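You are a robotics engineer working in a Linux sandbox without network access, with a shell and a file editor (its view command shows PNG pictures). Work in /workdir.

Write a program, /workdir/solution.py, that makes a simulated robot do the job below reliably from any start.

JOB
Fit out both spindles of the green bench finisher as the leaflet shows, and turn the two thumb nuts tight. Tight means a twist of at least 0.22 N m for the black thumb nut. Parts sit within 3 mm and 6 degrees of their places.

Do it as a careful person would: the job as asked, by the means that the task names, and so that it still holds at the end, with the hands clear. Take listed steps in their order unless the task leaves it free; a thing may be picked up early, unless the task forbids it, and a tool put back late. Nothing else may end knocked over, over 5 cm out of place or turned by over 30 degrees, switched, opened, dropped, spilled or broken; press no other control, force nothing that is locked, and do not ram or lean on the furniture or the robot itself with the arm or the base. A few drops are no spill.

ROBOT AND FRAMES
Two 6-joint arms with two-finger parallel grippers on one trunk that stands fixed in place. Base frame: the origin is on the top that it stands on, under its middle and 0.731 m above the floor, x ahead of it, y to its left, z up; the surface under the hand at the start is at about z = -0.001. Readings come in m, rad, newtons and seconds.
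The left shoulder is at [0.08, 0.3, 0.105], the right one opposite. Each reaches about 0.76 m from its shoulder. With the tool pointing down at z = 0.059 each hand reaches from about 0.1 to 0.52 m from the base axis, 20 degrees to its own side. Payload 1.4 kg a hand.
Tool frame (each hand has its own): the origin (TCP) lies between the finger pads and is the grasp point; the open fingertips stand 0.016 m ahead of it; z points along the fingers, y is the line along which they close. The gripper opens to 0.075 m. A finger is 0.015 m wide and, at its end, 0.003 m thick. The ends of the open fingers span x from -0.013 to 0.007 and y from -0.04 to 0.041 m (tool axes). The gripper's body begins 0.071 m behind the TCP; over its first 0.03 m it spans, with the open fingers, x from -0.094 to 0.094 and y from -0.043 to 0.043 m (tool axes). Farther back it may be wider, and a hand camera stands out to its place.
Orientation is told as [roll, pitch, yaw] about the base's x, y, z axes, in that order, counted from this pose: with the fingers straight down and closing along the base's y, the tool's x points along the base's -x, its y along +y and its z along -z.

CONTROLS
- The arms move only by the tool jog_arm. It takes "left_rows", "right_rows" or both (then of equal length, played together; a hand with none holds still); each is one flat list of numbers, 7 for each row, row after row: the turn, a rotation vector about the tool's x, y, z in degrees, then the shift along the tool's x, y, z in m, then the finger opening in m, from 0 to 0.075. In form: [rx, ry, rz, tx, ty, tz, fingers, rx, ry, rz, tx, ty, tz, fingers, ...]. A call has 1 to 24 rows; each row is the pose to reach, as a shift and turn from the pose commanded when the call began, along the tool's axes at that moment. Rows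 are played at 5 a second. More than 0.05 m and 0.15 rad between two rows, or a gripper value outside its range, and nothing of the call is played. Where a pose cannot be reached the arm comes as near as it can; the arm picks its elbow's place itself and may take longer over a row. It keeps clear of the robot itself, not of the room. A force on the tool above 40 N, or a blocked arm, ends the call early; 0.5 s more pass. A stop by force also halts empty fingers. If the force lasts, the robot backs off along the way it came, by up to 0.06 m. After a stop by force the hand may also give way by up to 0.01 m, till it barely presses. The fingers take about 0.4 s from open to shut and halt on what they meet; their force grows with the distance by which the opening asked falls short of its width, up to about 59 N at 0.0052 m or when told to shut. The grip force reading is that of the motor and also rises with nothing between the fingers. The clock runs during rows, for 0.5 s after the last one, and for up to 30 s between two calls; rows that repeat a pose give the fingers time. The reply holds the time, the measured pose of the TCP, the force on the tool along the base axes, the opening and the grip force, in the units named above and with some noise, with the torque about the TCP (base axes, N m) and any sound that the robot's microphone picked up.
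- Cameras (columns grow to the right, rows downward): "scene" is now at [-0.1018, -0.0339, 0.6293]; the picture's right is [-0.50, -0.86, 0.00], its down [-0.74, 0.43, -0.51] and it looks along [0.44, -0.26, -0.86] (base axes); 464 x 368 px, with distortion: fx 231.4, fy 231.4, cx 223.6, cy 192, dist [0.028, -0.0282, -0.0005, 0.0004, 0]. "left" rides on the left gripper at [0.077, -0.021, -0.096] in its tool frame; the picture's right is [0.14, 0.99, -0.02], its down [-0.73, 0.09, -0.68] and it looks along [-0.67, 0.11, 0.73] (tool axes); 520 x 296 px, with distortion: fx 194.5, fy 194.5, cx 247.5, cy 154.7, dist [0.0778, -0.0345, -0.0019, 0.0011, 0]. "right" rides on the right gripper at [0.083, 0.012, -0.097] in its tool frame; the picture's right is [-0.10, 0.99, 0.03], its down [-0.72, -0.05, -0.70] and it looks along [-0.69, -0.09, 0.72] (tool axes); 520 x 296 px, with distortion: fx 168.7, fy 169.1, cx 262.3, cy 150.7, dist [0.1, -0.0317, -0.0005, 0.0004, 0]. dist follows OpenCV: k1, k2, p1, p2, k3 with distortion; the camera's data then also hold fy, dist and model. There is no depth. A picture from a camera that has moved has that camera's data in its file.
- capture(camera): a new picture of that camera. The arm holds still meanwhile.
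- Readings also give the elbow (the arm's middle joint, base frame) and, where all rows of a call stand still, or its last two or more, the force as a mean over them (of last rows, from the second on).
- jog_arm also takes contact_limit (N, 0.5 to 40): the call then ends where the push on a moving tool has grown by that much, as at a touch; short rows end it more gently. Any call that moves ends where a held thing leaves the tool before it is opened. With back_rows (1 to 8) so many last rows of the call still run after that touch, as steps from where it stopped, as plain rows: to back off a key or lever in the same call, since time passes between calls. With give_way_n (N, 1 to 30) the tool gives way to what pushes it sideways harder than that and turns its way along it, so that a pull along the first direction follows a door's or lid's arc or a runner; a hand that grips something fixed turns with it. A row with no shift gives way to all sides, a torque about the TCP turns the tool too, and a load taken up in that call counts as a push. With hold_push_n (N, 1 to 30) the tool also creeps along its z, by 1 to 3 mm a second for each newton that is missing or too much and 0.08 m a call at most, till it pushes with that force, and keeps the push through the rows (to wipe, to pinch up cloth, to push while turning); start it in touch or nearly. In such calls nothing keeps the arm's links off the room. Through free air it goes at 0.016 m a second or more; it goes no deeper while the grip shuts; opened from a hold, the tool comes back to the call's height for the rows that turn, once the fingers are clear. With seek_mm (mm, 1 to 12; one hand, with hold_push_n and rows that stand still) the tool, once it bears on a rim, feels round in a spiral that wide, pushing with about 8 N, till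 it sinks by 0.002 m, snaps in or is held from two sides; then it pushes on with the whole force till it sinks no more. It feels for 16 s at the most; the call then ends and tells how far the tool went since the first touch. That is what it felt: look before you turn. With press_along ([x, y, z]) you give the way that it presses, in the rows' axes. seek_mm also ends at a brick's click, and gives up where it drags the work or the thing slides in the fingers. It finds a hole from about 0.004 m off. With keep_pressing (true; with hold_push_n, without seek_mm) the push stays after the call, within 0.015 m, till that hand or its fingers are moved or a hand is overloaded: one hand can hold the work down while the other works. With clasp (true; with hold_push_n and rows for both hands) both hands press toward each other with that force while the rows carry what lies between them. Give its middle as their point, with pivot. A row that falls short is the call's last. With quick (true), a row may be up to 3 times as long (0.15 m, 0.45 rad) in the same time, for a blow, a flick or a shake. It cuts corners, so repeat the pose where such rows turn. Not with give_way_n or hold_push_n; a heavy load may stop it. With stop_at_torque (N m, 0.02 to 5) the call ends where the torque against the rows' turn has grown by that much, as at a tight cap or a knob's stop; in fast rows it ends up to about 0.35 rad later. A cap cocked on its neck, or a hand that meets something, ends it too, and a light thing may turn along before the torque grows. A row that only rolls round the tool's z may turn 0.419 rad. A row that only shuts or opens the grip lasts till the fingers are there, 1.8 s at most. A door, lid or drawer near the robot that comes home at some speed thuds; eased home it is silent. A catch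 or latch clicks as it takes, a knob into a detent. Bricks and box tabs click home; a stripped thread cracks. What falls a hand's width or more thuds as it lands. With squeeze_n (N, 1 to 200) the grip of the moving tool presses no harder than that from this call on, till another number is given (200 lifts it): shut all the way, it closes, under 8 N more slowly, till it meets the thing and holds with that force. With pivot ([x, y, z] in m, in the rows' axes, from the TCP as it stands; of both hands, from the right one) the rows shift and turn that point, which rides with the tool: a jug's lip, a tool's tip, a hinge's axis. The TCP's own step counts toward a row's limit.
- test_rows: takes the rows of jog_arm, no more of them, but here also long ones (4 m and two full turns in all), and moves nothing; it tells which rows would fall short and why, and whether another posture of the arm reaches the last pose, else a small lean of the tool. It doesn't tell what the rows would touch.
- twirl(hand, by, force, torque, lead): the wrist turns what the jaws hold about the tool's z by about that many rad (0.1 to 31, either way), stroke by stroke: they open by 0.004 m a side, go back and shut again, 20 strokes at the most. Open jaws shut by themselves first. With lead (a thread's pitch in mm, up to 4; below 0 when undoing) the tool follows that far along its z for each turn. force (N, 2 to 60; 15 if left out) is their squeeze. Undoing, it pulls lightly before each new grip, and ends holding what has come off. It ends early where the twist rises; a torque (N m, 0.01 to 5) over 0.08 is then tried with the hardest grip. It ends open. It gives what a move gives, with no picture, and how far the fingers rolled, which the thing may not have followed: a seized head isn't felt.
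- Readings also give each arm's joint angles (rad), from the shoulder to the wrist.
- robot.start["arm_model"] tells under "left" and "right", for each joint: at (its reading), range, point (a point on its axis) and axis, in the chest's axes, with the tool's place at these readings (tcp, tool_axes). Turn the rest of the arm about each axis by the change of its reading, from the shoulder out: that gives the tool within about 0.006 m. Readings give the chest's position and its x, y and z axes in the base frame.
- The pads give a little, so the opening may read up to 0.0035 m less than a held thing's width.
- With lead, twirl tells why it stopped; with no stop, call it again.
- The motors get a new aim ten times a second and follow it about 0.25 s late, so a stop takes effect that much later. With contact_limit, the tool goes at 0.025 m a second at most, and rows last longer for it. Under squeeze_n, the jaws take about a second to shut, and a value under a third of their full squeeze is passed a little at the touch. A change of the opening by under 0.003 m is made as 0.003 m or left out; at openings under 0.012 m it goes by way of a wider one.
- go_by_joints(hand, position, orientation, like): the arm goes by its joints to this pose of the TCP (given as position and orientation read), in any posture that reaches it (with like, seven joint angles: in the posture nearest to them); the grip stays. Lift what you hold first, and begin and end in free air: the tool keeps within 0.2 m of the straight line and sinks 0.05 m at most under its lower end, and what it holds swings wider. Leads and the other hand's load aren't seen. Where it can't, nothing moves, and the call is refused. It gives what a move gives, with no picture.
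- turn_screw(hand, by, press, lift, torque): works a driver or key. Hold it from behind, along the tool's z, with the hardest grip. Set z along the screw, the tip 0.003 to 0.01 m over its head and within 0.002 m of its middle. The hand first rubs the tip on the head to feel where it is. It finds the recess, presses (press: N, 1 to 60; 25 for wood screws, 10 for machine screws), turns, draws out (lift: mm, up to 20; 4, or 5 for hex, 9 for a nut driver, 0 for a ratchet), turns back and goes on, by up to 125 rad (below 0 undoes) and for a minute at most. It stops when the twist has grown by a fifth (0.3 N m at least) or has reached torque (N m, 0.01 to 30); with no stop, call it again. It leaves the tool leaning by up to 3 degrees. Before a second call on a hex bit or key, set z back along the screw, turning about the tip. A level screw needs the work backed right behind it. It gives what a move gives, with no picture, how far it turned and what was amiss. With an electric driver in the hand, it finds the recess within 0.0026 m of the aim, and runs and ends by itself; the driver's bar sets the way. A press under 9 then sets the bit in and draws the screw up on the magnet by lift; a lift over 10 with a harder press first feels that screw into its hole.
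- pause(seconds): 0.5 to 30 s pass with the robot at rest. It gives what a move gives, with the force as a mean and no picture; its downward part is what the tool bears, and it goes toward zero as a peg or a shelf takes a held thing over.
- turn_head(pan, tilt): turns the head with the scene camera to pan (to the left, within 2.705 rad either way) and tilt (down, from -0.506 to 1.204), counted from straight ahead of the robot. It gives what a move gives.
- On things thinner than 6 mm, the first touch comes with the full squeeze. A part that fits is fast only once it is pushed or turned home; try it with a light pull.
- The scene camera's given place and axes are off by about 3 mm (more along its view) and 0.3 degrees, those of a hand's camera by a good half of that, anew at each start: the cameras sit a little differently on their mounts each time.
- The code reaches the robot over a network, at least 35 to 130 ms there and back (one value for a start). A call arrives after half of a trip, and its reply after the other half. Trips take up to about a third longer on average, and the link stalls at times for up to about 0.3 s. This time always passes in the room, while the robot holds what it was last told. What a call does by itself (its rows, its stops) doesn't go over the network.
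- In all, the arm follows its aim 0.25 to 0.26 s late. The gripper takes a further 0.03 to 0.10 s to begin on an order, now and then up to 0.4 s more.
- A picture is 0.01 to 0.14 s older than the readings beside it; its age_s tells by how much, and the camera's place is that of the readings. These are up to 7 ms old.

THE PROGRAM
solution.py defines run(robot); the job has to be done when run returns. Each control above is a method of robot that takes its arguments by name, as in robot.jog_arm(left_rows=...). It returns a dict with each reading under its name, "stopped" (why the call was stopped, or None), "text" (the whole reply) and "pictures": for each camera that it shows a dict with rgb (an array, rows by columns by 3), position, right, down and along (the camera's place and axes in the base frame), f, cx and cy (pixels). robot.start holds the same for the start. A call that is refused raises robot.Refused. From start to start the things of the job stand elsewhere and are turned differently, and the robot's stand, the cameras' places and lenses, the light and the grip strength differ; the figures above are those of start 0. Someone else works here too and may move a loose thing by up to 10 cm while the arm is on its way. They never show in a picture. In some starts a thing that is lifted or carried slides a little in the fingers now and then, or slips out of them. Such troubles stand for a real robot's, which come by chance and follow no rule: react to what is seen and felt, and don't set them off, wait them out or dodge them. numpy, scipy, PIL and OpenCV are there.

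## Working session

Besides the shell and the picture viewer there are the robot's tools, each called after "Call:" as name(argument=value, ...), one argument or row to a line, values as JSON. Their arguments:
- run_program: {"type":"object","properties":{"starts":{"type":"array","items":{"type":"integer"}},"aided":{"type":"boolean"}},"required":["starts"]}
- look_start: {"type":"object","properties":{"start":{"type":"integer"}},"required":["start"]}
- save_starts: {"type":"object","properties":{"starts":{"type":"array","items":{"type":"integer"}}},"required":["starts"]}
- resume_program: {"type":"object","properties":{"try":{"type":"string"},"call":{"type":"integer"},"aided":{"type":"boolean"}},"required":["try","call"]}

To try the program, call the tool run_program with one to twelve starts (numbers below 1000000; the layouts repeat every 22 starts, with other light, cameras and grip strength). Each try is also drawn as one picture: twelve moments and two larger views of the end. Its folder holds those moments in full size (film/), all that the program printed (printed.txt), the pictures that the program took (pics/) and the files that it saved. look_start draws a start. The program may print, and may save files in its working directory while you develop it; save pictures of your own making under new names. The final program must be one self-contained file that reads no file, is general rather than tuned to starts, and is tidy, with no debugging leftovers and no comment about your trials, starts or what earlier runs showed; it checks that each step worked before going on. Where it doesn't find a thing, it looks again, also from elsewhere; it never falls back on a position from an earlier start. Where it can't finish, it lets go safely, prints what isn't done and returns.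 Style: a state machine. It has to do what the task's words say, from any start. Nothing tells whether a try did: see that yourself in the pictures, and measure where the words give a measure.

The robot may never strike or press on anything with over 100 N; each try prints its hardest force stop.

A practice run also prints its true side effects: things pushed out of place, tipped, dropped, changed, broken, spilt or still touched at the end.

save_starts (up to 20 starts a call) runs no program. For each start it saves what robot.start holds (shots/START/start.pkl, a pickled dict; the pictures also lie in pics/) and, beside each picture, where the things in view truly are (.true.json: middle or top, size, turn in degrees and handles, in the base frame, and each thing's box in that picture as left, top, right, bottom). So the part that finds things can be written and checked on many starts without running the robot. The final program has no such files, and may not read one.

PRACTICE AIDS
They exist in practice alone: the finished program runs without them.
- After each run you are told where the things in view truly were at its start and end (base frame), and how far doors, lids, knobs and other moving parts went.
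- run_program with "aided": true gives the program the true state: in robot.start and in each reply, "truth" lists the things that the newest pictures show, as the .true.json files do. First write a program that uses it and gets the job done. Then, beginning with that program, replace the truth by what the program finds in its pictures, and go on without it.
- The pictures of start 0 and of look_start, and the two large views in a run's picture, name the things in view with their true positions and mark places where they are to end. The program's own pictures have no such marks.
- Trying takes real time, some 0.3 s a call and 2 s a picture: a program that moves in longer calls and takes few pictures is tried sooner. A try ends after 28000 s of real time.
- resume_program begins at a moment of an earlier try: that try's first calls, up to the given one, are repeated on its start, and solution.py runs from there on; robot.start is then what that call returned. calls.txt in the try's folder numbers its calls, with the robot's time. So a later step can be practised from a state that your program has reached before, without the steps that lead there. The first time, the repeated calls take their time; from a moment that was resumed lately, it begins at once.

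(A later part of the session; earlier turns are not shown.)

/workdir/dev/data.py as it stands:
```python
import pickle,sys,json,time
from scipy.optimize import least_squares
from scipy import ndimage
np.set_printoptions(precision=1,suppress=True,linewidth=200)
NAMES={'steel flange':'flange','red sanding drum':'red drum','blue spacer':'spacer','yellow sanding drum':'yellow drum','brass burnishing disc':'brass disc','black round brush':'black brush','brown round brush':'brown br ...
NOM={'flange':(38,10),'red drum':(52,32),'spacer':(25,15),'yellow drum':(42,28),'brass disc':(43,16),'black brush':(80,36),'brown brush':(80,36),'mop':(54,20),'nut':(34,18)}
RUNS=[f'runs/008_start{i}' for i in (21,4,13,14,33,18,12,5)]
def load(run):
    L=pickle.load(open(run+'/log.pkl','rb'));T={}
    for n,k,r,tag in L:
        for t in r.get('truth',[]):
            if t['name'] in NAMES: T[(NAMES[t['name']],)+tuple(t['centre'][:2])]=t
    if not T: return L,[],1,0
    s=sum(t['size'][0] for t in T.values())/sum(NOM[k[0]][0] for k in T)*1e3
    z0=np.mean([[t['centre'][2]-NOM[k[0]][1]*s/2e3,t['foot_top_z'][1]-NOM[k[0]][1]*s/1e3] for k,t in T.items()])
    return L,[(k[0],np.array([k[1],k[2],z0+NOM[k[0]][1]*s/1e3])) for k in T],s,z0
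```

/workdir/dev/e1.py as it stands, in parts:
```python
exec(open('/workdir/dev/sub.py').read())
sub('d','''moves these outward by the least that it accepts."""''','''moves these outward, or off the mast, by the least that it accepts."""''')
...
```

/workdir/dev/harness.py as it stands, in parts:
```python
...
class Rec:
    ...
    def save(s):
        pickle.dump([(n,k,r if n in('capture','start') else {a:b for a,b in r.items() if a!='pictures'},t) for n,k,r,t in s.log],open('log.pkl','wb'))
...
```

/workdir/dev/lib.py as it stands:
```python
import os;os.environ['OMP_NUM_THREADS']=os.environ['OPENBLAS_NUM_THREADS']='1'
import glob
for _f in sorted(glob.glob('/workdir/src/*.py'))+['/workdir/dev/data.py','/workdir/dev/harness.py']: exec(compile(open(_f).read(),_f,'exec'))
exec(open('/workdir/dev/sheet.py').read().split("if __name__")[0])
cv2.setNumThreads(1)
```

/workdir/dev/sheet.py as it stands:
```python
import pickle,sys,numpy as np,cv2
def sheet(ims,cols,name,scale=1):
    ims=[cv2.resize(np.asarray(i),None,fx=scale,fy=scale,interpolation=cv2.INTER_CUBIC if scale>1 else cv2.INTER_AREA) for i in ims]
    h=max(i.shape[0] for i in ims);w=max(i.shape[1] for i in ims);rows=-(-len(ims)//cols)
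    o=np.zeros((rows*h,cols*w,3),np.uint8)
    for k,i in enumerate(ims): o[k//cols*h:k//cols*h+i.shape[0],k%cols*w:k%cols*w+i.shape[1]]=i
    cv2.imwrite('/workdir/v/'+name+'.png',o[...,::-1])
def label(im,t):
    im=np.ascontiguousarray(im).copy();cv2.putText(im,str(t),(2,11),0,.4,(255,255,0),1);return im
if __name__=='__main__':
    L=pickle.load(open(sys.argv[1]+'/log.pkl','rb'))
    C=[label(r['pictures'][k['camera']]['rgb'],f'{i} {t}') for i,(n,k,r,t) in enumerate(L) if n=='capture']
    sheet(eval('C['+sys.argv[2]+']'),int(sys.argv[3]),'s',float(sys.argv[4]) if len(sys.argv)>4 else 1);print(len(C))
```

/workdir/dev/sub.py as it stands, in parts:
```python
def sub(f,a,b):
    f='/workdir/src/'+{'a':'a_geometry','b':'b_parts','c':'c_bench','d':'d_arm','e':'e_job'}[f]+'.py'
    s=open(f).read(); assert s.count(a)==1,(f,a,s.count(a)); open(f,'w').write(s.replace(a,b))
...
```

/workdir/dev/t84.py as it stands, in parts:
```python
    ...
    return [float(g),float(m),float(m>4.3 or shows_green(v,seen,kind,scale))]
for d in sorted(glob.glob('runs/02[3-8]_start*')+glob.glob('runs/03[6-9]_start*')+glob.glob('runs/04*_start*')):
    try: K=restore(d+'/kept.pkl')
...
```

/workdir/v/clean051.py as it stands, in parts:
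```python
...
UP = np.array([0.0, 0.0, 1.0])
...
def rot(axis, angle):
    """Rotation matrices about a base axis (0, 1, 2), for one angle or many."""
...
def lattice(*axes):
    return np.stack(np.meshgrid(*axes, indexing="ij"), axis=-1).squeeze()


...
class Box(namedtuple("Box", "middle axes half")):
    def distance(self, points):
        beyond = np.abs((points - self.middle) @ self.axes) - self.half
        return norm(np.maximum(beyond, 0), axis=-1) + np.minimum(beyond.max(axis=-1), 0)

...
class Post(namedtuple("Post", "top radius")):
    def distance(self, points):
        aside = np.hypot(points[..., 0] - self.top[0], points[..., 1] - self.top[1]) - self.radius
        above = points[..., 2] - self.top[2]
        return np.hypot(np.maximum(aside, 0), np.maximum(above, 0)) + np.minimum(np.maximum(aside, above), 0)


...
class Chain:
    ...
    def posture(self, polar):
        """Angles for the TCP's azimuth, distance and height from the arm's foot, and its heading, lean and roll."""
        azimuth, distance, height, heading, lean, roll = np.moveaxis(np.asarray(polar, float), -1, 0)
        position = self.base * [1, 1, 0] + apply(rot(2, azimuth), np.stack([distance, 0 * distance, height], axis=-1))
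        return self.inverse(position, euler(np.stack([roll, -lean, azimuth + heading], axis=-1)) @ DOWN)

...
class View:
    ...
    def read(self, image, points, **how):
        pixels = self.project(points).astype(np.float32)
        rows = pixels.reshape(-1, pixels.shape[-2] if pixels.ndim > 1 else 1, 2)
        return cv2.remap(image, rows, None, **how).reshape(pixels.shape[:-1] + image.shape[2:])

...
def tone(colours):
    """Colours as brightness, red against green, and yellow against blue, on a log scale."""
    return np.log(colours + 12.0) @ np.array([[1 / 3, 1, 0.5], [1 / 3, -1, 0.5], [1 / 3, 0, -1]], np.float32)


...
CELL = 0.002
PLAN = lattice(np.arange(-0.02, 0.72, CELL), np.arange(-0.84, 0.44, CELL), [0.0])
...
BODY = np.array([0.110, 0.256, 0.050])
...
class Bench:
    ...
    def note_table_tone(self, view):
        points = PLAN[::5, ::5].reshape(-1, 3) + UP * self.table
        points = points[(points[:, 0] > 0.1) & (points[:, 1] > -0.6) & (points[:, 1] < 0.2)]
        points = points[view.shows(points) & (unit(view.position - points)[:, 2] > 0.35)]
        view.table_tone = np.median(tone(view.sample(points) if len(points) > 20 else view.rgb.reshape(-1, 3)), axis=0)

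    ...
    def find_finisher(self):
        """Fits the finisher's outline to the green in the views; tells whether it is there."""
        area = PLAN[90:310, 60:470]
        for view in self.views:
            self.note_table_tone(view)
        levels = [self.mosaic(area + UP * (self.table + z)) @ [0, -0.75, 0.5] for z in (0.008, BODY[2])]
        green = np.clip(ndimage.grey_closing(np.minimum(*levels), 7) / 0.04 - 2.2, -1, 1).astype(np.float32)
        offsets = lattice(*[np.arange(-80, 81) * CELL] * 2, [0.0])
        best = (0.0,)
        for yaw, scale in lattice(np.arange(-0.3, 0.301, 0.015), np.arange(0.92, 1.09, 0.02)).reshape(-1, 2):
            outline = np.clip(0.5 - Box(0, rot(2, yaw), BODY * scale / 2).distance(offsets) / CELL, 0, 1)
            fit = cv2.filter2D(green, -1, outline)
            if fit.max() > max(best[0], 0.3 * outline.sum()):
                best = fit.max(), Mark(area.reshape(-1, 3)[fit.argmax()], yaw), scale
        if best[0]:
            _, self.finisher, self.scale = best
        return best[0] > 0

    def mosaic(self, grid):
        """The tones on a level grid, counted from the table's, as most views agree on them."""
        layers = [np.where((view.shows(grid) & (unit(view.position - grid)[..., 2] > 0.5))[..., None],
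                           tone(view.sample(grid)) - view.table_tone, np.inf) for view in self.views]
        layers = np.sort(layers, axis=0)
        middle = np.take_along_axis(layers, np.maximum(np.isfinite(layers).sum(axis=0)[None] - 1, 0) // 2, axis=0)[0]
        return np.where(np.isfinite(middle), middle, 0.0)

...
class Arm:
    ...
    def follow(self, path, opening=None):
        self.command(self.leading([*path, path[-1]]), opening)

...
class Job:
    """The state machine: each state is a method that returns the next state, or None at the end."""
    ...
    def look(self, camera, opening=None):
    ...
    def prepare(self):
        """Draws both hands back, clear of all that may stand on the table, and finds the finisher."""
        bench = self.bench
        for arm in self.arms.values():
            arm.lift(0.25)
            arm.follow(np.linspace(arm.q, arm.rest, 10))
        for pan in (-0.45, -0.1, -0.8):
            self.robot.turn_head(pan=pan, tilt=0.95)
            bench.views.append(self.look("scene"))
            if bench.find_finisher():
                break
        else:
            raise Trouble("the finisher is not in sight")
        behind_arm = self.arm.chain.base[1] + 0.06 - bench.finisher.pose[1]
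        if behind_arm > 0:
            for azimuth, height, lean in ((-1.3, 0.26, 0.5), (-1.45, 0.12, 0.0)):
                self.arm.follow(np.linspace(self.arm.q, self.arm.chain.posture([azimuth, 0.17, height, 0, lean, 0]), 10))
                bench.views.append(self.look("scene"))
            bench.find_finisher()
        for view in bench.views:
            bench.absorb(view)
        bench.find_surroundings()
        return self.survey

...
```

```bash
cd /workdir; cat src/d_arm.py; cat dev/harness.py; cat dev/full.py; cat dev/sub.py
```

```text
# ---------------------------------------------------------------- moving an arm

WIDE = 0.075
AMPLE = 0.03
SHOULDER, ELBOW = 1, 2
LEVERS = np.array([0.45, 0.45, 0.4, 0.33, 0.33, 0.3])


class Load(namedtuple("Load", "kind top axis")):
    """A part in the fingers, with the middle of its top face and its upward axis in tool axes."""

    @property
    def lean(self):
        return np.arctan2(-self.axis[0], -self.axis[2])


class Trouble(Exception):
    """A step did not work as planned."""


class Arm:
    """Drives one soft arm by its joint angles, making up for the joints' friction."""

    FRICTION = np.array([0.006, 0.021, 0.018, 0.024, 0.018, 0.017])

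    def __init__(self, robot, hand):
        self.robot, self.hand = robot, hand
        self.rig = Rig(robot.start, hand)
        self.chain = self.rig.chain
        self.q = self.aim = self.chain.inverse(*read_pose(robot.start, hand))
        self.opening, self.width = WIDE, robot.start[hand + "_width"]
        self.sense = np.zeros(6)
        self.rest = self.chain.posture([0.3 if hand == "left" else -0.1, 0.19, 0.26, 0, 0.5, 0])
        self.load = None
        self.twist = 0.0
        self.aim_known = self.surveyed = False

    def pose(self):
        return self.rig.pose(self.q, self.sense)

    def place_of(self, point, q=None):
        position, turn = self.rig.pose(self.q if q is None else q, self.sense)
        return position + turn @ point

    def reach(self, point, place, turn):
        """The angles that bring a point in tool axes to a place, with these tool axes."""
        return self.rig.angles(place - apply(turn, point), turn)

    def azimuth(self, place):
        return np.arctan2(place[1] - self.chain.base[1], place[0] - self.chain.base[0])

    def rows(self, aims):
        """Joint angles in the form that the robot takes."""
        (origin, axes), (position, turn) = self.chain.forward(self.aim), self.chain.forward(aims)
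        numbers = [np.degrees(rotvec(axes.T @ turn)), (position - origin) @ axes, np.full(len(aims), self.opening)]
        return {self.hand + "_rows": np.column_stack(numbers).ravel().tolist()}

    def in_short_steps(self, aims):
        """The same way, with no step longer than a row may be."""
        position, turn = self.chain.forward(aims)
        cuts = np.maximum(norm(np.diff(position, axis=0), axis=1) / 0.046,
                          norm(rotvec(turn[1:] @ turn[:-1].transpose(0, 2, 1)), axis=1) / 0.14).astype(int)
        pieces = [np.linspace(a, b, count + 2)[1:] for a, b, count in zip(aims, aims[1:], cuts)]
        return self.in_short_steps(np.vstack([aims[0], *pieces])) if cuts.any() else aims

    def stand_off(self, aims):
        """The robot bars some poses of a folded arm: moves these outward, or off the mast, by the least that it accepts."""
        if aims[:, ELBOW].max() < 1.85:
            return aims
        position, turn = self.chain.forward(aims)
        from_mast = position * [1, 1, 0]
        away = np.where(norm(from_mast, axis=1, keepdims=True) < 0.11, unit(from_mast), rot(2, aims[:, 0])[..., 0])
        for _ in range(10):
            barred = re.search(r"short: row ([\d, ]+) \(.*robot's body", self.robot.test_rows(**self.rows(aims))["text"])
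            if not barred:
                break
            rows = [int(number) - 1 for number in barred[1].split(",")]
            position[rows] += 0.002 * away[rows]
            aims, self.aim_known = self.chain.inverse(position, turn), False
        return aims

    def play(self, aims, opening=None, **options):
        """Commands these joint angles one after the other; returns why the robot stopped, if it did."""
        if np.isnan(aims).any():
            raise Trouble(f"the {self.hand} arm is too short")
        self.opening = self.opening if opening is None else float(np.clip(opening, 0, WIDE))
        aims = np.vstack([self.aim, np.clip(aims, self.chain.low + 0.004, self.chain.high - 0.004)])
        aims = self.in_short_steps(aims)[1:]
        for first in range(0, len(aims), 24):
            rows = self.stand_off(aims[first:first + 24])
            reply = self.robot.jog_arm(**self.rows(rows), **options)
            q = self.chain.inverse(*read_pose(reply, self.hand))
            far = np.ptp(np.vstack([self.aim, rows]), axis=0) > 4 * self.FRICTION
            self.sense = np.clip(np.where(far, rows[-1] - q, self.sense * 0.003 + q - self.q) / 0.003, -1, 1)
            self.q, self.width = q, reply[self.hand + "_width"]
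            self.twist = reply[self.hand + "_wrist_torque"][2]
            self.aim = rows[-1]
            if reply["stopped"] or "out of reach" in reply["text"]:
                self.aim, self.aim_known = q, False
                return reply["stopped"] or "short of its aim"
        return None

    def renew_aim(self):
        """After a stop the commanded pose is only roughly known: commands the present one anew, if there is room."""
        if not self.aim_known:
            position, turn = self.chain.forward(self.q)
            with contextlib.suppress(self.robot.Refused):
                reply = self.robot.go_by_joints(hand=self.hand, position=position.tolist(),
                                                orientation=Rotation.from_matrix(turn @ DOWN).as_euler("xyz").tolist())
                self.aim, self.aim_known = self.q, not reply["stopped"]
                self.q = self.chain.inverse(*read_pose(reply, self.hand))

    def leading(self, path):
        """The commands that drag the joints along a path against their friction."""
        aims, aim, expected = [], self.aim, self.q
        for q in path:
            moving = np.abs(q - expected) > 0.002
            aim = np.where(moving, q + np.sign(q - expected) * self.FRICTION, aim)
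            expected = np.where(moving, q, expected)
            aims.append(aim)
        return aims

    def command(self, aims, opening=None):
        stopped = self.play(aims, opening)
        if stopped:
            raise Trouble(f"the {self.hand} arm was {stopped}")

    def follow(self, path, opening=None):
        self.command(self.leading([*path, path[-1]]), opening)

    def lift(self, height):
        """Raises the hand straight up from wherever it is, leaning it outward as far as its wrist needs."""
        position, turn = self.chain.forward(self.q)
        path = [self.q]
        while position[2] < height:
            position = position + UP * 0.01
            q = self.chain.inverse(position, turn)
            while q[3] > self.chain.high[3] - 0.04:
                tip = rot(2, q[0]) @ rot(1, -0.01) @ rot(2, -q[0])
                pivot = np.array([*position[:2], max(0.19, position[2])])
                position, turn = pivot + tip @ (position - pivot), tip @ turn
                q = self.chain.inverse(position, turn)
            path.append(q)
        self.follow(path)

    def nudge(self, change, least):
        """Moves the joints a little; a joint that sticks is pulled harder at each try."""
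        way = np.sign(change) * (np.abs(change) > least)
        pull = np.clip((self.aim - self.q) * way, 0.8 * self.FRICTION, 3 * self.FRICTION)
        if way.any():
            self.command([np.where(way, self.q + way * pull + change, self.aim)] * 2)

    def settle(self, goal, within=0.002, tries=5):
        """Corrects the joints in free air until the tool is where the angles `goal` put it."""
        for _ in range(tries):
            if norm(self.chain.forward(goal)[0] - self.chain.forward(self.q)[0]) < within and np.abs(goal - self.q).max() < 0.02:
                break
            self.nudge(0.8 * (goal - self.q), [0.002, 0.004, 0.004, 0.006, 0.006, 0.01])

    def rates(self, point):
        """How fast a point in tool axes moves with each joint."""
        return (self.place_of(point, self.q + 1e-4 * np.eye(6)) - self.place_of(point)) / 1e-4

    def landing(self, point, level):
        """The angles at which a point in tool axes meets a nearby level when the shoulder alone moves."""
        return self.q + np.eye(6)[SHOULDER] * (level - self.place_of(point)[2]) / self.rates(point)[SHOULDER, 2]

    def dip(self, point, level):
        """Brings a point in tool axes to a nearby level by the shoulder alone, while friction holds the other joints."""
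        rows = int(abs(level - self.place_of(point)[2]) / 0.003) + 2
        self.follow(np.linspace(self.q, self.landing(point, level), rows)[1:])

    def take_aim(self, point, target, within=0.0005):
        """Swings the wrist until a point in tool axes will land on `target`."""
        for _ in range(6):
            if norm(self.place_of(point, self.landing(point, target[2])) - target) < within:
                break
            change = np.zeros(6)
            change[3:5] = np.linalg.solve(self.rates(point)[[3, 4, SHOULDER]].T, target - self.place_of(point))[:2]
            self.nudge(np.clip(0.7 * change, -0.04, 0.04), 2.5 * within)

    def grip(self, opening, **options):
        return self.play([self.aim] * 3, opening, **options)


class Planner:
    """Keeps an arm, and what it holds, clear of everything on the bench."""

    def __init__(self, bench, arms):
        self.bench, self.arms = bench, arms
        self.random = np.random.default_rng(0)

    def obstacles(self, arm, but_parts=(), but_side=None):
        """All that one arm has to keep clear of while the other one rests."""
        bench = self.bench
        found = [bench.body(), bench.leaflet, bench.rack, bench.clutter, *bench.bounds(),
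                 Post(UP * 0.12, 0.058), Post(UP * 0.75, 0.035)]
        for other in self.arms.values():
            found.append(Box(other.chain.base * [1, 1, 0], np.eye(3), np.array([0.039, 0.106, 0.018])))
            if other is not arm:
                found += [Post(point + UP * 0.06, 0.08) for point in other.chain.skeleton(other.rest)[0]]
        for side in {0, 1} - {but_side}:
            found += bench.stack(side) + [Post(bench.spindle(side), 0.008)]
        for part in bench.loose():
            if part not in but_parts:
                found += bench.shape(part.kind, bench.top(part))
        fallen = [part for part in bench.fallen if part.present and part not in but_parts]
        return found + [Post(bench.top(part), part.kind.radius) for part in fallen]

    def hand_spheres(self, arm, opening, load):
        """Spheres (x, y, z, radius) in tool axes that cover the gripper, its camera and its load."""
        camera = arm.rig.eye + arm.rig.eye_axes @ [0.007, 0.012, -0.016]
        points = gripper_clouds(opening)
        if load:
            rim = unit(np.cross(load.axis, spokes(16))) * self.bench.scale
            points += [load.top + rim * load.kind.radius - load.axis * load.kind.height * self.bench.scale * share
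                       for share in (0.4, 1.0)]
        return np.vstack([np.pad(np.vstack(points), ((0, 0), (0, 1))), [[*camera, 0.022]],
                          np.linspace([-0.01, 0, -0.12, 0.009], [camera[0], camera[1], -0.12, 0.009], 7),
                          np.linspace([-0.08, -0.02, -0.1, 0.016], [-0.08, 0.02, -0.1, 0.016], 3),
                          np.linspace([-0.044, 0, -0.11, 0.034], [-0.044, 0, -0.18, 0.034], 4)])

    @staticmethod
    def link_spheres(arm, q):
        """Middles of spheres of radius 0.04 along the upper arm, the cranked forearm and the wrist's motor."""
        shoulder, elbow, wrist, neck, _ = np.moveaxis(arm.chain.skeleton(q)[0], -2, 0)
        crank = elbow + rot(2, q[:, 0]) @ rot(1, q[:, 1:3].sum(axis=1)) @ [-0.055, 0, 0.014]
        motor = neck + rot(2, q[:, 0]) @ rot(1, q[:, 1:4].sum(axis=1)) @ [-0.07, 0, 0]
        corners = [shoulder, elbow, crank, wrist, neck, motor]
        return np.concatenate([np.linspace(a, b, count + 1, axis=1)[:, 1:]
                               for a, b, count in zip(corners, corners[1:], (5, 2, 6, 3, 3))], axis=1)[:, 2:]

    def clearance(self, arm, q, obstacles, opening=None, load=None):
        """For each row of joint angles, the least gap to the obstacles, counted up to AMPLE."""
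        spheres = self.hand_spheres(arm, arm.width if opening is None else opening, load)
        q = np.nan_to_num(q)
        position, turn = arm.rig.pose(q)
        hand = position[:, None] + spheres[:, :3] @ turn.transpose(0, 2, 1)
        links = self.link_spheres(arm, q)
        points = np.concatenate([hand, links], axis=1)
        radii = np.pad(spheres[:, 3], (0, links.shape[1]), constant_values=0.04)
        may_touch = np.pad(np.clip(spheres[:, 2] + 0.02, 0, 0.02), (0, links.shape[1]))
        gaps = np.minimum(points[..., 2] - self.bench.table + may_touch - radii, AMPLE)
        low = points[..., 2] - radii < self.bench.table + 0.045 + AMPLE
        low_points, low_radii = points[low], np.broadcast_to(radii, low.shape)[low]
        for obstacle in obstacles:
            near = obstacle.distance(points[:, ::-3]).min(axis=1) < AMPLE + 0.08
            if isinstance(obstacle, Post) and obstacle.top[2] < self.bench.table + 0.045 and near.any():
                gaps[low] = np.minimum(gaps[low], obstacle.distance(low_points) - low_radii)
            else:
                gaps[near] = np.minimum(gaps[near], obstacle.distance(points[near]) - radii)
        return np.minimum(gaps.min(axis=1), self.own_clearance(arm, q, spheres))

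    @staticmethod
    def own_clearance(arm, q, spheres):
        """The gap between the hand and the space round its own foot and upper arm that the robot keeps it from."""
        joints, turn = arm.chain.skeleton(q)
        hand = joints[:, 4:] + spheres[:, :3] @ turn.transpose(0, 2, 1)
        foot = Box(arm.chain.base * [1, 1, 0], np.eye(3), np.array([0.015, 0.083, 0.047])).distance(hand) - 0.021
        upper, reach = unit(joints[:, 1:2] - joints[:, :1]), hand - joints[:, :1]
        beside = norm(reach - upper * np.maximum(np.sum(reach * upper, axis=2, keepdims=True), 0), axis=2) - 0.042
        return np.min(np.minimum(foot, beside) - spheres[:, 3], axis=1)

    def level_ways(self, arm, goal):
        """Ways within the joints' ranges on which a load stays level, the shortest and lowest first."""
        first, last, count = arm.chain.polar(arm.q), arm.chain.polar(goal), 1500
        shares = np.sort(np.clip(self.random.uniform(-0.5, 1.5, (count, 3, 3)), 0, 1), axis=1)[..., [0, 0, 1, 2, 0, 0]]
        detours = self.random.normal([0, -0.01, 0.04, 0, 0, 0], [0.25, 0.06, 0.04, 0.2, 0, 0], (count, 3, 6))
        vias = shares * (last - first) + detours * np.linspace(0, 1, count)[:, None, None]
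        corners = first + np.concatenate([0 * vias[:, :1], vias, 0 * vias[:, :1] + last - first], axis=1)
        polar = np.linspace(corners[:, :-1], corners[:, 1:], 8, axis=2).reshape(count, -1, 6)
        ways = arm.chain.posture(polar)
        slack = arm.chain.slack(ways)
        good = slack.min(axis=1) >= min(0.02, slack[0, 0], slack[0, -1]) - 0.005
        cost = np.sum(norm(np.diff(ways[good], axis=1) * LEVERS, axis=2) * (0.15 + polar[good, 1:, 2]), axis=1)
        return ways[good][np.argsort(cost)[:400]]

    def any_ways(self, arm, goal):
        """Ways by the joints, with ever wider detours."""
        shares = np.sort(np.clip(self.random.uniform(-0.4, 1.4, (200, 2, 1)), 0.03, 0.97), axis=1)
        detours = self.random.normal([0, -0.5, -0.1, 0.1, 0, 0], [0.15, 0.3, 0.3, 0.3, 0.2, 0.3], (200, 2, 6))
        vias = arm.q + shares * (goal - arm.q) + detours * np.minimum(np.arange(200) / 30, 1)[:, None, None]
        vias = np.clip(vias, arm.chain.low + 0.03, arm.chain.high - 0.03)
        vias[..., SHOULDER] = np.maximum(vias[..., SHOULDER], -0.75)
        return [np.vstack([arm.q, pair, goal]) for pair in vias]

    def easier_ways(self, arm, known):
        """Ways near a known one that are shorter, or keep the load more level or just over the parts; the best first."""
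        shares = np.linspace(0, 1, len(known))
        bumps = np.sin(np.pi * np.outer(shares, [1, 2, 3]))
        sag = np.linspace(known[0], known[-1], len(known)) - known
        changes = bumps @ self.random.normal(0, 0.1, (200, 3, 6)) + sag * self.random.uniform(0, 0.6, (200, 1, 6))
        ways = known + changes * np.linspace(0, 1, 200)[:, None, None]
        ways[:, 1:-1] = np.clip(ways[:, 1:-1], arm.chain.low + 0.02, arm.chain.high - 0.02)
        position, turn = arm.chain.forward(ways[:, 1:])
        height, upright = position[..., 2], (turn @ arm.load.axis)[..., 2]
        risk = 0.1 + height ** 2 + 5 * np.maximum(0.085 - height, 0) - 0.08 * upright
        order = np.argsort(np.sum(norm(np.diff(ways, axis=1) * LEVERS, axis=2) * risk, axis=1))
        return ways[order[:order.argmin()]]

    def first_free(self, arm, ways, goal, opening, margin):
        """The first of these ways that keeps its margin, as rows of joint angles that are shorter where there is little room."""
        obstacles = self.obstacles(arm)
        ends = self.clearance(arm, np.array([arm.q, goal]), obstacles, opening, arm.load) - 0.003
        for corners in ways:
            lengths = np.cumsum(norm(np.diff(corners, axis=0, prepend=corners[:1]) * LEVERS, axis=1) + 1e-6)
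            along = np.linspace(0, lengths[-1], int(lengths[-1] / 0.015) + 3)
            path = resample(corners, lengths, along)
            wanted = np.minimum(margin, np.minimum(ends[0] + 0.08 * along, ends[1] + 0.08 * along[::-1]))
            if (self.clearance(arm, path[::5], obstacles, opening, arm.load) >= wanted[::5]).all():
                room = self.clearance(arm, path, obstacles, opening, arm.load)
                if (room >= wanted).all():
                    pace = np.clip(2 * ndimage.minimum_filter1d(room, 5), 0.012, 0.032 if arm.load else 0.045)
                    rows = np.cumsum(np.diff(along, prepend=0) / pace)
                    return list(resample(path, rows, np.linspace(0, rows[-1], int(rows[-1]) + 2)))
        return []

    def route(self, arm, goal, opening):
        """Joint angles, row by row, that lead freely to `goal`; a load is carried no higher than it has to be."""
        for ways, margin in itertools.product([self.level_ways, self.any_ways][not arm.load:], (0.022, 0.012)):
            rows = self.first_free(arm, ways(arm, goal), goal, opening, margin)
            if rows:
                for _ in range(8 if arm.load else 0):
                    rows = self.first_free(arm, self.easier_ways(arm, np.array(rows)), goal, opening, 0.022) or rows
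                return rows[1:]
        raise Trouble("no free way for the arm")

    def travel(self, arm, goal, opening=None):
        arm.renew_aim()
        arm.follow(self.route(arm, goal, opening), opening)



import pickle, time, os, sys, copyreg, traceback
np.set_printoptions(precision=1, suppress=True, linewidth=200)
cv2.setNumThreads(1)
def kind_named(n): return [k for k in KINDS if k.name==n][0]
class _P(pickle.Pickler):
    def persistent_id(s,o):
        if isinstance(o,Rec): return ('robot',)
        if isinstance(o,Kind): return ('kind',o.name)
        if isinstance(o,type) and globals().get(o.__name__) is o and o.__name__!='Rotation': return ('cls',o.__name__)
class _U(pickle.Unpickler):
    robot=None
    def persistent_load(s,p): return s.robot if p[0]=='robot' else kind_named(p[1]) if p[0]=='kind' else globals()[p[1]]
def restore(path,robot=None):
    u=_U(open(path,'rb'));u.robot=robot;return u.load()
class Rec:
    def __init__(s, robot):
        s.r=robot; s.start=robot.start; s.Refused=robot.Refused; s.log=[('start',{},robot.start,'')]; s.tag=''; s.n=0; s.seen=[]
    def __getattr__(s,n):
        f=getattr(s.r,n)
        def g(**k):
            r=f(**k); s.n+=1; r['_fn']=[x.name for x in traceback.extract_stack()[-6:-1]]
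            s.log.append((n,k,r,s.tag)); return r
        return g
    def save(s):
        pickle.dump([(n,k,r if n in('capture','start') else {a:b for a,b in r.items() if a!='pictures'},t) for n,k,r,t in s.log],open('log.pkl','wb'))
    def mark(s,job,name):
        _P(open(f'job{s.n}.pkl','wb')).dump(job); print('== checkpoint',name,s.n)
def overlay(job,v,centre,rings,text,half=45,zoom=4):
    c=np.clip(v.project(centre).round().astype(int),half,np.array(v.rgb.shape[1::-1])-half)-half
    im=cv2.resize(v.rgb[c[1]:c[1]+2*half,c[0]:c[0]+2*half],None,fx=zoom,fy=zoom,interpolation=cv2.INTER_CUBIC)
    for (p,r),col in zip(rings,[(255,0,0),(0,255,0),(0,128,255),(255,255,0)]*3):
        for u in v.project(p+spokes(12)*r): cv2.circle(im,tuple(((u-c+.5)*zoom).astype(int).tolist()),1,col,-1)
    cv2.putText(im,str(text),(2,11),0,.4,(255,255,0),1);job.robot.seen.append(im)
def save_seen(robot,cols=4):
    ims=robot.seen
    if not ims: return
    h=max(i.shape[0] for i in ims);w=max(i.shape[1] for i in ims);o=np.zeros((-(-len(ims)//cols)*h,cols*w,3),np.uint8)
    for k,i in enumerate(ims): o[k//cols*h:k//cols*h+i.shape[0],k%cols*w:k%cols*w+i.shape[1]]=i
    cv2.imwrite('seen.png',o[...,::-1])
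def drive(robot,path=None,first='prepare',extra=None,stop=None,quiet=True):
    robot=Rec(robot);out=sys.stdout;sys.stdout=open('out.txt','w') if quiet else out
    try:
        if path: job=restore('/workdir/runs/%s/job%d.pkl'%path,robot);robot.n=path[1]
        else: job=Job(robot)
        import types;fresh=Job(types.SimpleNamespace(start=pickle.load(open('/workdir/shots/0/start.pkl','rb'))))
        for a,b in((job,fresh),(job.bench,fresh.bench),(job.arm,fresh.arm),(job.arms['left'],fresh.arms['left'])):
            for k,v in vars(b).items(): vars(a).setdefault(k,v)
        state=getattr(job,first) if first else None
        while state:
            robot.tag=state.__name__
            try: state=state()
            except (Trouble,ValueError,robot.Refused) as t:
                if isinstance(t,ValueError): traceback.print_exc(file=sys.stdout)
                print('TROUBLE',robot.n,end=' ');state=job.react(state,t);SUM.append(f'!{robot.n} {robot.tag}: {str(t)[4:70]}')
                if job.troubles>16: raise
            if state is None or state.__name__=='choose':
                if state is None or robot.tag in('survey','recover'): _P(open(f'job{robot.n}.pkl','wb')).dump(job)
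                print('@',robot.n,end=' ')
            if stop and stop(job): break
        if extra: extra(job,robot)
    except Exception: traceback.print_exc(file=sys.stdout);SUM.append(traceback.format_exc()[-300:]);_P(open(f'job{robot.n}.pkl','wb')).dump(job);print('@',robot.n)
    finally: sys.stdout.flush();sys.stdout=out;print('left',len(job.steps_left),job.slack_nut,*SUM,sep='; ');robot.save();save_seen(robot,6);_P(open('kept.pkl','wb')).dump(KEPT)
KEPT=[]
def keep(*a):
    import copy;KEPT.append([copy.copy(x) for x in a])
def TRUE(job,kind=None,side=None):
    r=job.robot.log[-1][2];p=job.arm.pose()[0]
    T=[t for t in r.get('truth',[]) if norm(np.array(t['centre'])-p)<.06 and kind.name.split()[-1] in t['name']]
    if not T: return ''
    t=min(T,key=lambda t:norm(np.array(t['centre'])-p));return (np.array(t['centre'])*1e3).round().astype(int).tolist(),t['tilt'],t['yaw']
SUM=[]
def DEBUG(*a): print(*[round(float(x),2) if isinstance(x,(float,np.floating)) else x for x in a if x is not None])
def run(robot): drive(robot)
def sub(f,a,b):
    f='/workdir/src/'+{'a':'a_geometry','b':'b_parts','c':'c_bench','d':'d_arm','e':'e_job'}[f]+'.py'
    s=open(f).read(); assert s.count(a)==1,(f,a,s.count(a)); open(f,'w').write(s.replace(a,b))
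def between(f,a,b,new):
    f='/workdir/src/'+{'a':'a_geometry','b':'b_parts','c':'c_bench','d':'d_arm','e':'e_job'}[f]+'.py'
    s=open(f).read(); i=s.index(a); j=s.index(b,i+1) if b else len(s); open(f,'w').write(s[:i]+new+s[j:])
```

```bash
cd /workdir; cat > dev/t91.py <<'EOF'
exec(open('dev/lib.py').read())
import json,re,sys,types
from PIL import Image
def loadpic(p):
    j=json.load(open(p[:-4]+'.json')); j['rgb']=np.array(Image.open(p).convert('RGB')); return j
start=pickle.load(open('shots/7014/start.pkl','rb'))
ps=sorted(glob.glob('runs/051_start7014/pics/*_scene.png'))[1:]
it=iter(ps)
job=Job(types.SimpleNamespace(start=start,capture=lambda camera:{'pictures':{'scene':loadpic(next(it))}}))
for a in job.arms.values(): a.q=a.rest
b=job.bench;ims=[]
for p in ps:
    v=job.look('scene');b.views.append(v);print(b.find_finisher())
    area = PLAN[90:310, 60:470]
    levels = [b.mosaic(area + UP * (b.table + z)) @ [0, -0.75, 0.5] for z in (0.008, BODY[2])]
    green = np.clip(ndimage.grey_closing(np.minimum(*levels), 7) / 0.04 - 2.2, -1, 1)
    im=np.zeros((368,464+410,3),np.uint8); im[:,:464]=v.rgb*(0.5+0.5*v.free[...,None]); im[:220,464:]=((green[::-1,::-1]+1)*127)[...,None]
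    ims.append(im[:260])
Image.fromarray(np.vstack(ims)).save('v/t91.png')
EOF
python dev/t91.py
```

```text
False
False
False
```

View /workdir/v/t91.png

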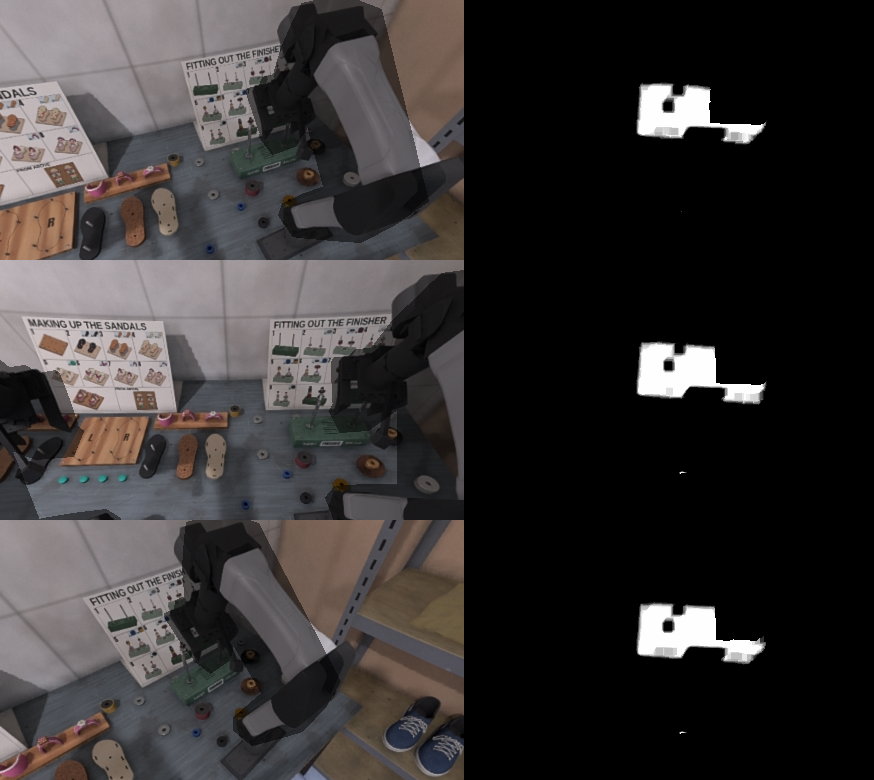

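```bash
cd /workdir; cat > dev/t92.py <<'EOF'
exec(open('dev/lib.py').read())
import json,re,sys,types
from PIL import Image
def loadpic(p):
    j=json.load(open(p[:-4]+'.json')); j['rgb']=np.array(Image.open(p).convert('RGB')); return j
def ff(self,hid):
        area = PLAN[90:310, 60:470]
        for view in self.views: self.note_table_tone(view)
        levels = np.array([self.mosaic(area + UP * (self.table + z)) @ [0, -0.75, 0.5] for z in (0.008, BODY[2])])
        levels=np.where(levels==0,hid,levels/.04-2.2)
        green = np.clip(ndimage.grey_closing(levels.min(0), 7), -1, 1).astype(np.float32)
        offsets = lattice(*[np.arange(-80, 81) * CELL] * 2, [0.0])
        best = (-1e9,)
        for (yaw, scale),outline in OUT:
            fit = cv2.filter2D(green, -1, outline)
            if fit.max() > best[0]: best = fit.max(), fit.max()/outline.sum(), *(area.reshape(-1, 3)[fit.argmax()][:2]), yaw, scale
        return np.round(best[1:],3).tolist()
offsets = lattice(*[np.arange(-80, 81) * CELL] * 2, [0.0])
OUT=[((yaw,scale),np.clip(0.5 - Box(0, rot(2, yaw), BODY * scale / 2).distance(offsets) / CELL, 0, 1).astype(np.float32)) for yaw, scale in lattice(np.arange(-0.3, 0.301, 0.03), np.arange(0.92, 1.09, 0.04)).reshape(-1, 2)]
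seen={}
for d in sorted(glob.glob('runs/0[1-9]*_start*')):
    n=int(d.split('start')[1].split('_')[0])
    ps=[p for p in sorted(glob.glob(d+'/pics/*_scene.png')) if not p.endswith('000_scene.png')]
    if ps and int(ps[0].split('/')[-1][:3])<12: seen[n]=ps[0]
start=pickle.load(open('shots/7014/start.pkl','rb'));R=[]
for n,p in sorted(seen.items()):
    job=Job(types.SimpleNamespace(start=start,capture=lambda camera:{'pictures':{'scene':loadpic(p)}}))
    for a in job.arms.values(): a.q=a.rest
    b=job.bench;b.views.append(job.look('scene'))
    R.append((ff(b,-2.2),ff(b,-.25),n,n%22))
R.sort()
for r in R[:14]: print(r)
print(len(R),'largest changes')
for r in sorted(R,key=lambda r:-abs(r[0][2]-r[1][2])-abs(r[0][1]-r[1][1]))[:6]: print(r)
EOF
time python dev/t92.py; cat runs/051_start7015/printed.txt; ls runs/051_start7015/pics | grep png | tr '\n' ' '; grep -c capture runs/051_start7015/calls.txt
```

```text
([0.163, 0.372, -0.366, -0.09, 0.92], [0.359, 0.374, -0.368, -0.06, 0.92], 7014, 18)
([0.262, 0.378, -0.368, -0.12, 0.92], [0.445, 0.38, -0.376, -0.09, 0.96], 5012, 18)
([0.263, 0.382, -0.338, 0.06, 0.92], [0.441, 0.384, -0.34, 0.09, 0.92], 3009, 17)
([0.288, 0.38, -0.336, 0.06, 0.92], [0.454, 0.382, -0.338, 0.09, 0.92], 6001, 17)
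([0.289, 0.402, -0.278, 0.03, 0.92], [0.447, 0.404, -0.326, 0.03, 0.92], 4013, 9)
([0.292, 0.402, -0.312, -0.0, 0.92], [0.437, 0.402, -0.324, -0.0, 0.92], 3001, 9)
([0.305, 0.368, -0.368, -0.09, 0.92], [0.482, 0.37, -0.37, -0.06, 0.92], 3010, 18)
([0.315, 0.354, -0.368, -0.06, 0.92], [0.474, 0.364, -0.37, 0.03, 0.92], 4009, 5)
([0.317, 0.396, -0.304, 0.03, 0.92], [0.477, 0.398, -0.326, 0.03, 0.92], 3023, 9)
([0.324, 0.352, -0.372, -0.09, 0.92], [0.479, 0.356, -0.374, -0.06, 0.92], 6011, 5)
([0.343, 0.368, -0.36, -0.09, 0.92], [0.47, 0.37, -0.366, -0.06, 0.96], 4022, 18)
([0.352, 0.404, -0.288, 0.03, 0.92], [0.515, 0.406, -0.328, 0.03, 0.92], 6015, 9)
([0.359, 0.382, -0.334, 0.06, 0.92], [0.526, 0.384, -0.336, 0.09, 0.92], 7013, 17)
([0.365, 0.37, -0.372, -0.09, 0.92], [0.525, 0.372, -0.378, -0.09, 0.96], 6002, 18)
100 largest changes
([0.289, 0.402, -0.278, 0.03, 0.92], [0.447, 0.404, -0.326, 0.03, 0.92], 4013, 9)
([0.37, 0.404, -0.28, 0.03, 0.92], [0.532, 0.406, -0.328, 0.03, 0.92], 5003, 9)
([0.352, 0.404, -0.288, 0.03, 0.92], [0.515, 0.406, -0.328, 0.03, 0.92], 6015, 9)
([0.417, 0.398, -0.296, 0.21, 0.92], [0.56, 0.402, -0.324, 0.12, 0.92], 4007, 3)
([0.317, 0.396, -0.304, 0.03, 0.92], [0.477, 0.398, -0.326, 0.03, 0.92], 3023, 9)
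([0.466, 0.402, -0.304, 0.15, 0.92], [0.617, 0.404, -0.326, 0.12, 0.92], 3017, 3)
Trouble in verify: the spacer is not on its spindle
Trouble in verify: the spacer is not on its spindle
Stopped, as no spacer is to be found. Not done: the spacer on the right spindle, the yellow drum on the left spindle, the brown brush on the right spindle, the spacer on the left spindle, the brass disc on the left spindle, the flange on the left spindle, the flange on the right spindle, the thumb nut on the left spindle, the thumb nut on the right spindle.
000_left.png 000_right.png 000_scene.png 008_scene.png 010_scene.png 012_scene.png 017_right.png 019_right.png 022_right.png 024_right.png 027_right.png 029_right.png 033_right.png 037_right.png 039_right.png 042_right.png 044_right.png 047_right.png 051_right.png 081_right.png 089_right.png 109_right.png 113_right.png 128_right.png 137_right.png 160_right.png 162_right.png 177_right.png 194_right.png 201_right.png 219_right.png 234_right.png 241_right.png 261_right.png 275_right.png 281_right.png 288_right.png 301_right.png 302_right.png 305_right.png 306_scene.png 307_right.png 312_right.png 313_scene.png 314_right.png 317_right.png 318_scene.png 321_right.png 329_right.png 349_right.png 356_right.png 359_right.png 360_scene.png 361_right.png 367_right.png 368_scene.png 369_right.png 372_right.png 373_scene.png 376_right.png 392_right.png 401_right.png 424_right.png 433_right.png 437_right.png 438_scene.png 439_right.png 442_right.png 443_scene.png 444_right.png 451_right.png 452_scene.png 453_right.png 456_right.png 457_scene.png 458_right.png 462_right.png 463_scene.png 464_right.png 467_right.png 468_scene.png 469_right.png 474_right.png 475_scene.png 476_right.png 479_right.png 480_scene.png 481_right.png 485_right.png 486_scene.png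 487_right.png 492_right.png 493_scene.png 494_right.png 500_right.png 501_scene.png 502_right.png 510_right.png 511_scene.png 512_right.png 515_right.png 516_scene.png 517_right.png 521_right.png 522_scene.png 523_right.png 527_right.png 528_scene.png 529_right.png 534_right.png 535_scene.png 536_right.png 539_right.png 540_scene.png 111
real	1m18.345s
user	1m15.836s
sys	0m2.484s
```

```bash
cd /workdir; python - <<'EOF'
exec(open('/workdir/dev/sub.py').read())
sub('c','''        levels = [self.mosaic(area + UP * (self.table + z)) @ [0, -0.75, 0.5] for z in (0.008, BODY[2])]
        green = np.clip(ndimage.grey_closing(np.minimum(*levels), 7) / 0.04 - 2.2, -1, 1).astype(np.float32)
''','''        levels = [self.mosaic(area + UP * (self.table + z), np.nan) @ [0, -0.75, 0.5] / 0.04 - 2.2 for z in (0.008, BODY[2])]
        green = ndimage.grey_closing(np.nan_to_num(levels, nan=-0.25).min(axis=0), 7).clip(-1, 1).astype(np.float32)
''')
sub('c','0.3 * outline.sum()','0.15 * outline.sum()')
sub('c','''    def mosaic(self, grid):
        """The tones on a level grid, counted from the table's, as most views agree on them."""''','''    def mosaic(self, grid, hidden=0.0):
        """The tones on a level grid, counted from the table's, as most views agree on them; `hidden` where none shows it."""''')
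sub('c','np.where(np.isfinite(middle), middle, 0.0)','np.where(np.isfinite(middle), middle, hidden)')
sub('e','''            if bench.find_finisher():
                break
''','''            if bench.find_finisher():
                break
            self.arm.follow(np.linspace(self.arm.q, self.arm.chain.posture([0.45, 0.19, 0.26, 0, 0.5, 0]), 10))
''')
from PIL import Image
import numpy as np
ims=[np.array(Image.open(f'/workdir/runs/051_start7015/pics/{n}_right.png').convert('RGB')) for n in (288,301,356,433)]
Image.fromarray(np.vstack([np.hstack(ims[:2]),np.hstack(ims[2:])])).save('/workdir/v/t93.png')
EOF
```

```text
(no output)
```

View /workdir/v/t93.png

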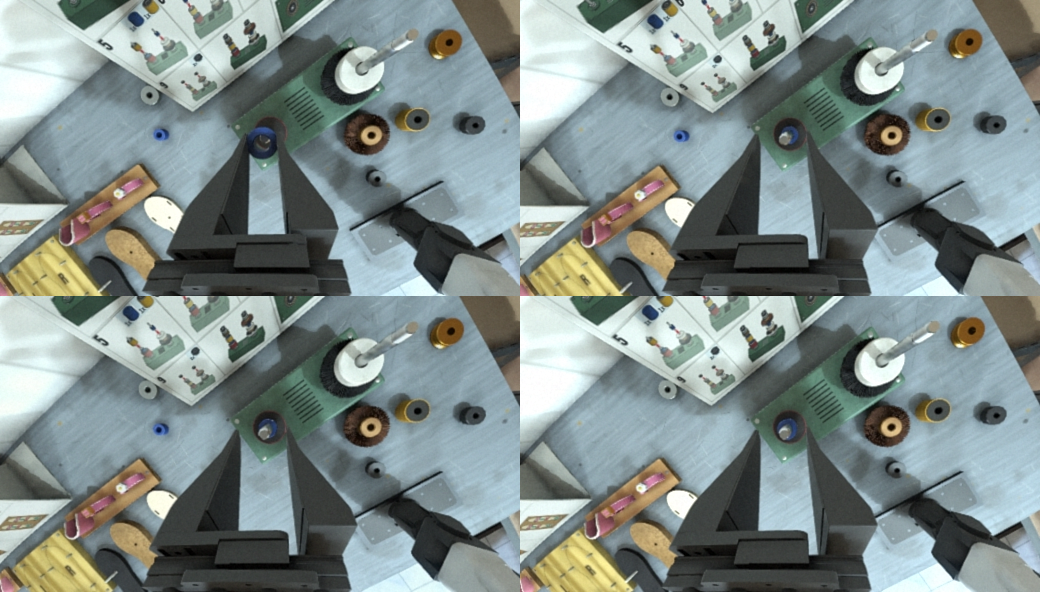

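```bash
cd /workdir; cat > dev/t93.py <<'EOF'
exec(open('dev/lib.py').read())
from PIL import Image
np.set_printoptions(precision=2)
o=[]
for n,c in ((301,(269,135)),(356,(267,131)),(433,(268,132))):
    im=np.array(Image.open(f'runs/051_start7015/pics/{n}_right.png').convert('RGB'))
    t=tone(im.astype(np.float32)); tt=np.median(t[150:200,300:480].reshape(-1,3),axis=0)
    w=(t-tt)[c[1]-12:c[1]+13,c[0]-12:c[0]+13].reshape(-1,3)
    b=w[w[:,2]<-.25]
    print(n,tt,len(b),np.median(b,axis=0),np.percentile(b[:,1],[5,25]))
    o.append(cv2.resize(im[c[1]-25:c[1]+25,c[0]-25:c[0]+25],None,fx=6,fy=6,interpolation=cv2.INTER_CUBIC))
Image.fromarray(np.hstack(o)).save('v/t93.png')
EOF
python dev/t93.py; sed -i "s#glob.glob('runs/04\*_start\*')#glob.glob('runs/0[4-9]*_start*')#" dev/t84.py; time python dev/t84.py
```

```text
301 [ 5.02 -0.12 -0.11] 117 [-0.68 -0.13 -0.39] [-0.22 -0.18]
356 [ 4.97 -0.12 -0.1 ] 131 [-0.71 -0.11 -0.39] [-0.22 -0.15]
433 [ 5.04 -0.12 -0.1 ] 163 [-0.7  -0.12 -0.4 ] [-0.22 -0.15]
5013 [0.69, 1.53, 1.0]
5013 [0.0, 0.0, 0.0]
(0, 0, 'flange') 103 pos max [0.06, 0.0, 0.0] | neg min [0.0, 0.0, 0.0] rejected 0.0
(0, 1, 'red drum') 102 pos max [0.0, 0.12, 0.0] | neg min [0.47, 0.0, 1.0] rejected 1.0
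(0, 2, 'spacer') 101 pos max [0.0, 2.2, 0.0] | neg min [0.0, 6.24, 1.0] rejected 1.0
(0, 3, 'yellow drum') 101 pos max [0.0, 1.7, 0.0] | neg min [0.0, 0.02, 1.0] rejected 1.0
(0, 4, 'spacer') 101 pos max [0.03, 2.06, 0.0] | neg min [0.0, 5.45, 1.0] rejected 1.0
(0, 5, 'brass disc') 97 pos max [0.0, 2.19, 0.0] | neg min [0.06, 11.29, 1.0] rejected 1.0
(0, 6, 'flange') 97 pos max [0.0, 1.47, 0.0] | neg min [0.0, 20.31, 1.0] rejected 1.0
(0, 7, 'thumb nut') 97 pos max [0.09, 1.01, 0.0] | neg min [0.0, 0.0, 0.0] rejected 0.0
(1, 0, 'flange') 103 pos max [0.06, 0.06, 0.0] | neg min [0.0, 0.0, 0.0] rejected 0.81
(1, 1, 'black brush') 103 pos max [0.16, 0.56, 0.0] | neg min [0.91, 4.83, 1.0] rejected 1.0
(1, 2, 'mop') 102 pos max [0.0, 0.2, 0.0] | neg min [0.0, 6.34, 1.0] rejected 1.0
(1, 3, 'spacer') 102 pos max [0.0, 0.41, 0.0] | neg min [0.0, 5.67, 1.0] rejected 1.0
(1, 4, 'brown brush') 103 pos max [0.0, 1.05, 0.0] | neg min [0.81, 5.17, 1.0] rejected 1.0
(1, 5, 'flange') 98 pos max [0.0, 1.39, 0.0] | neg min [0.0, 2.18, 0.0] rejected 0.92
(1, 6, 'thumb nut') 98 pos max [0.09, 1.45, 0.0] | neg min [0.0, 0.0, 0.0] rejected 0.0
real	0m17.121s
user	0m16.139s
sys	0m0.493s
```

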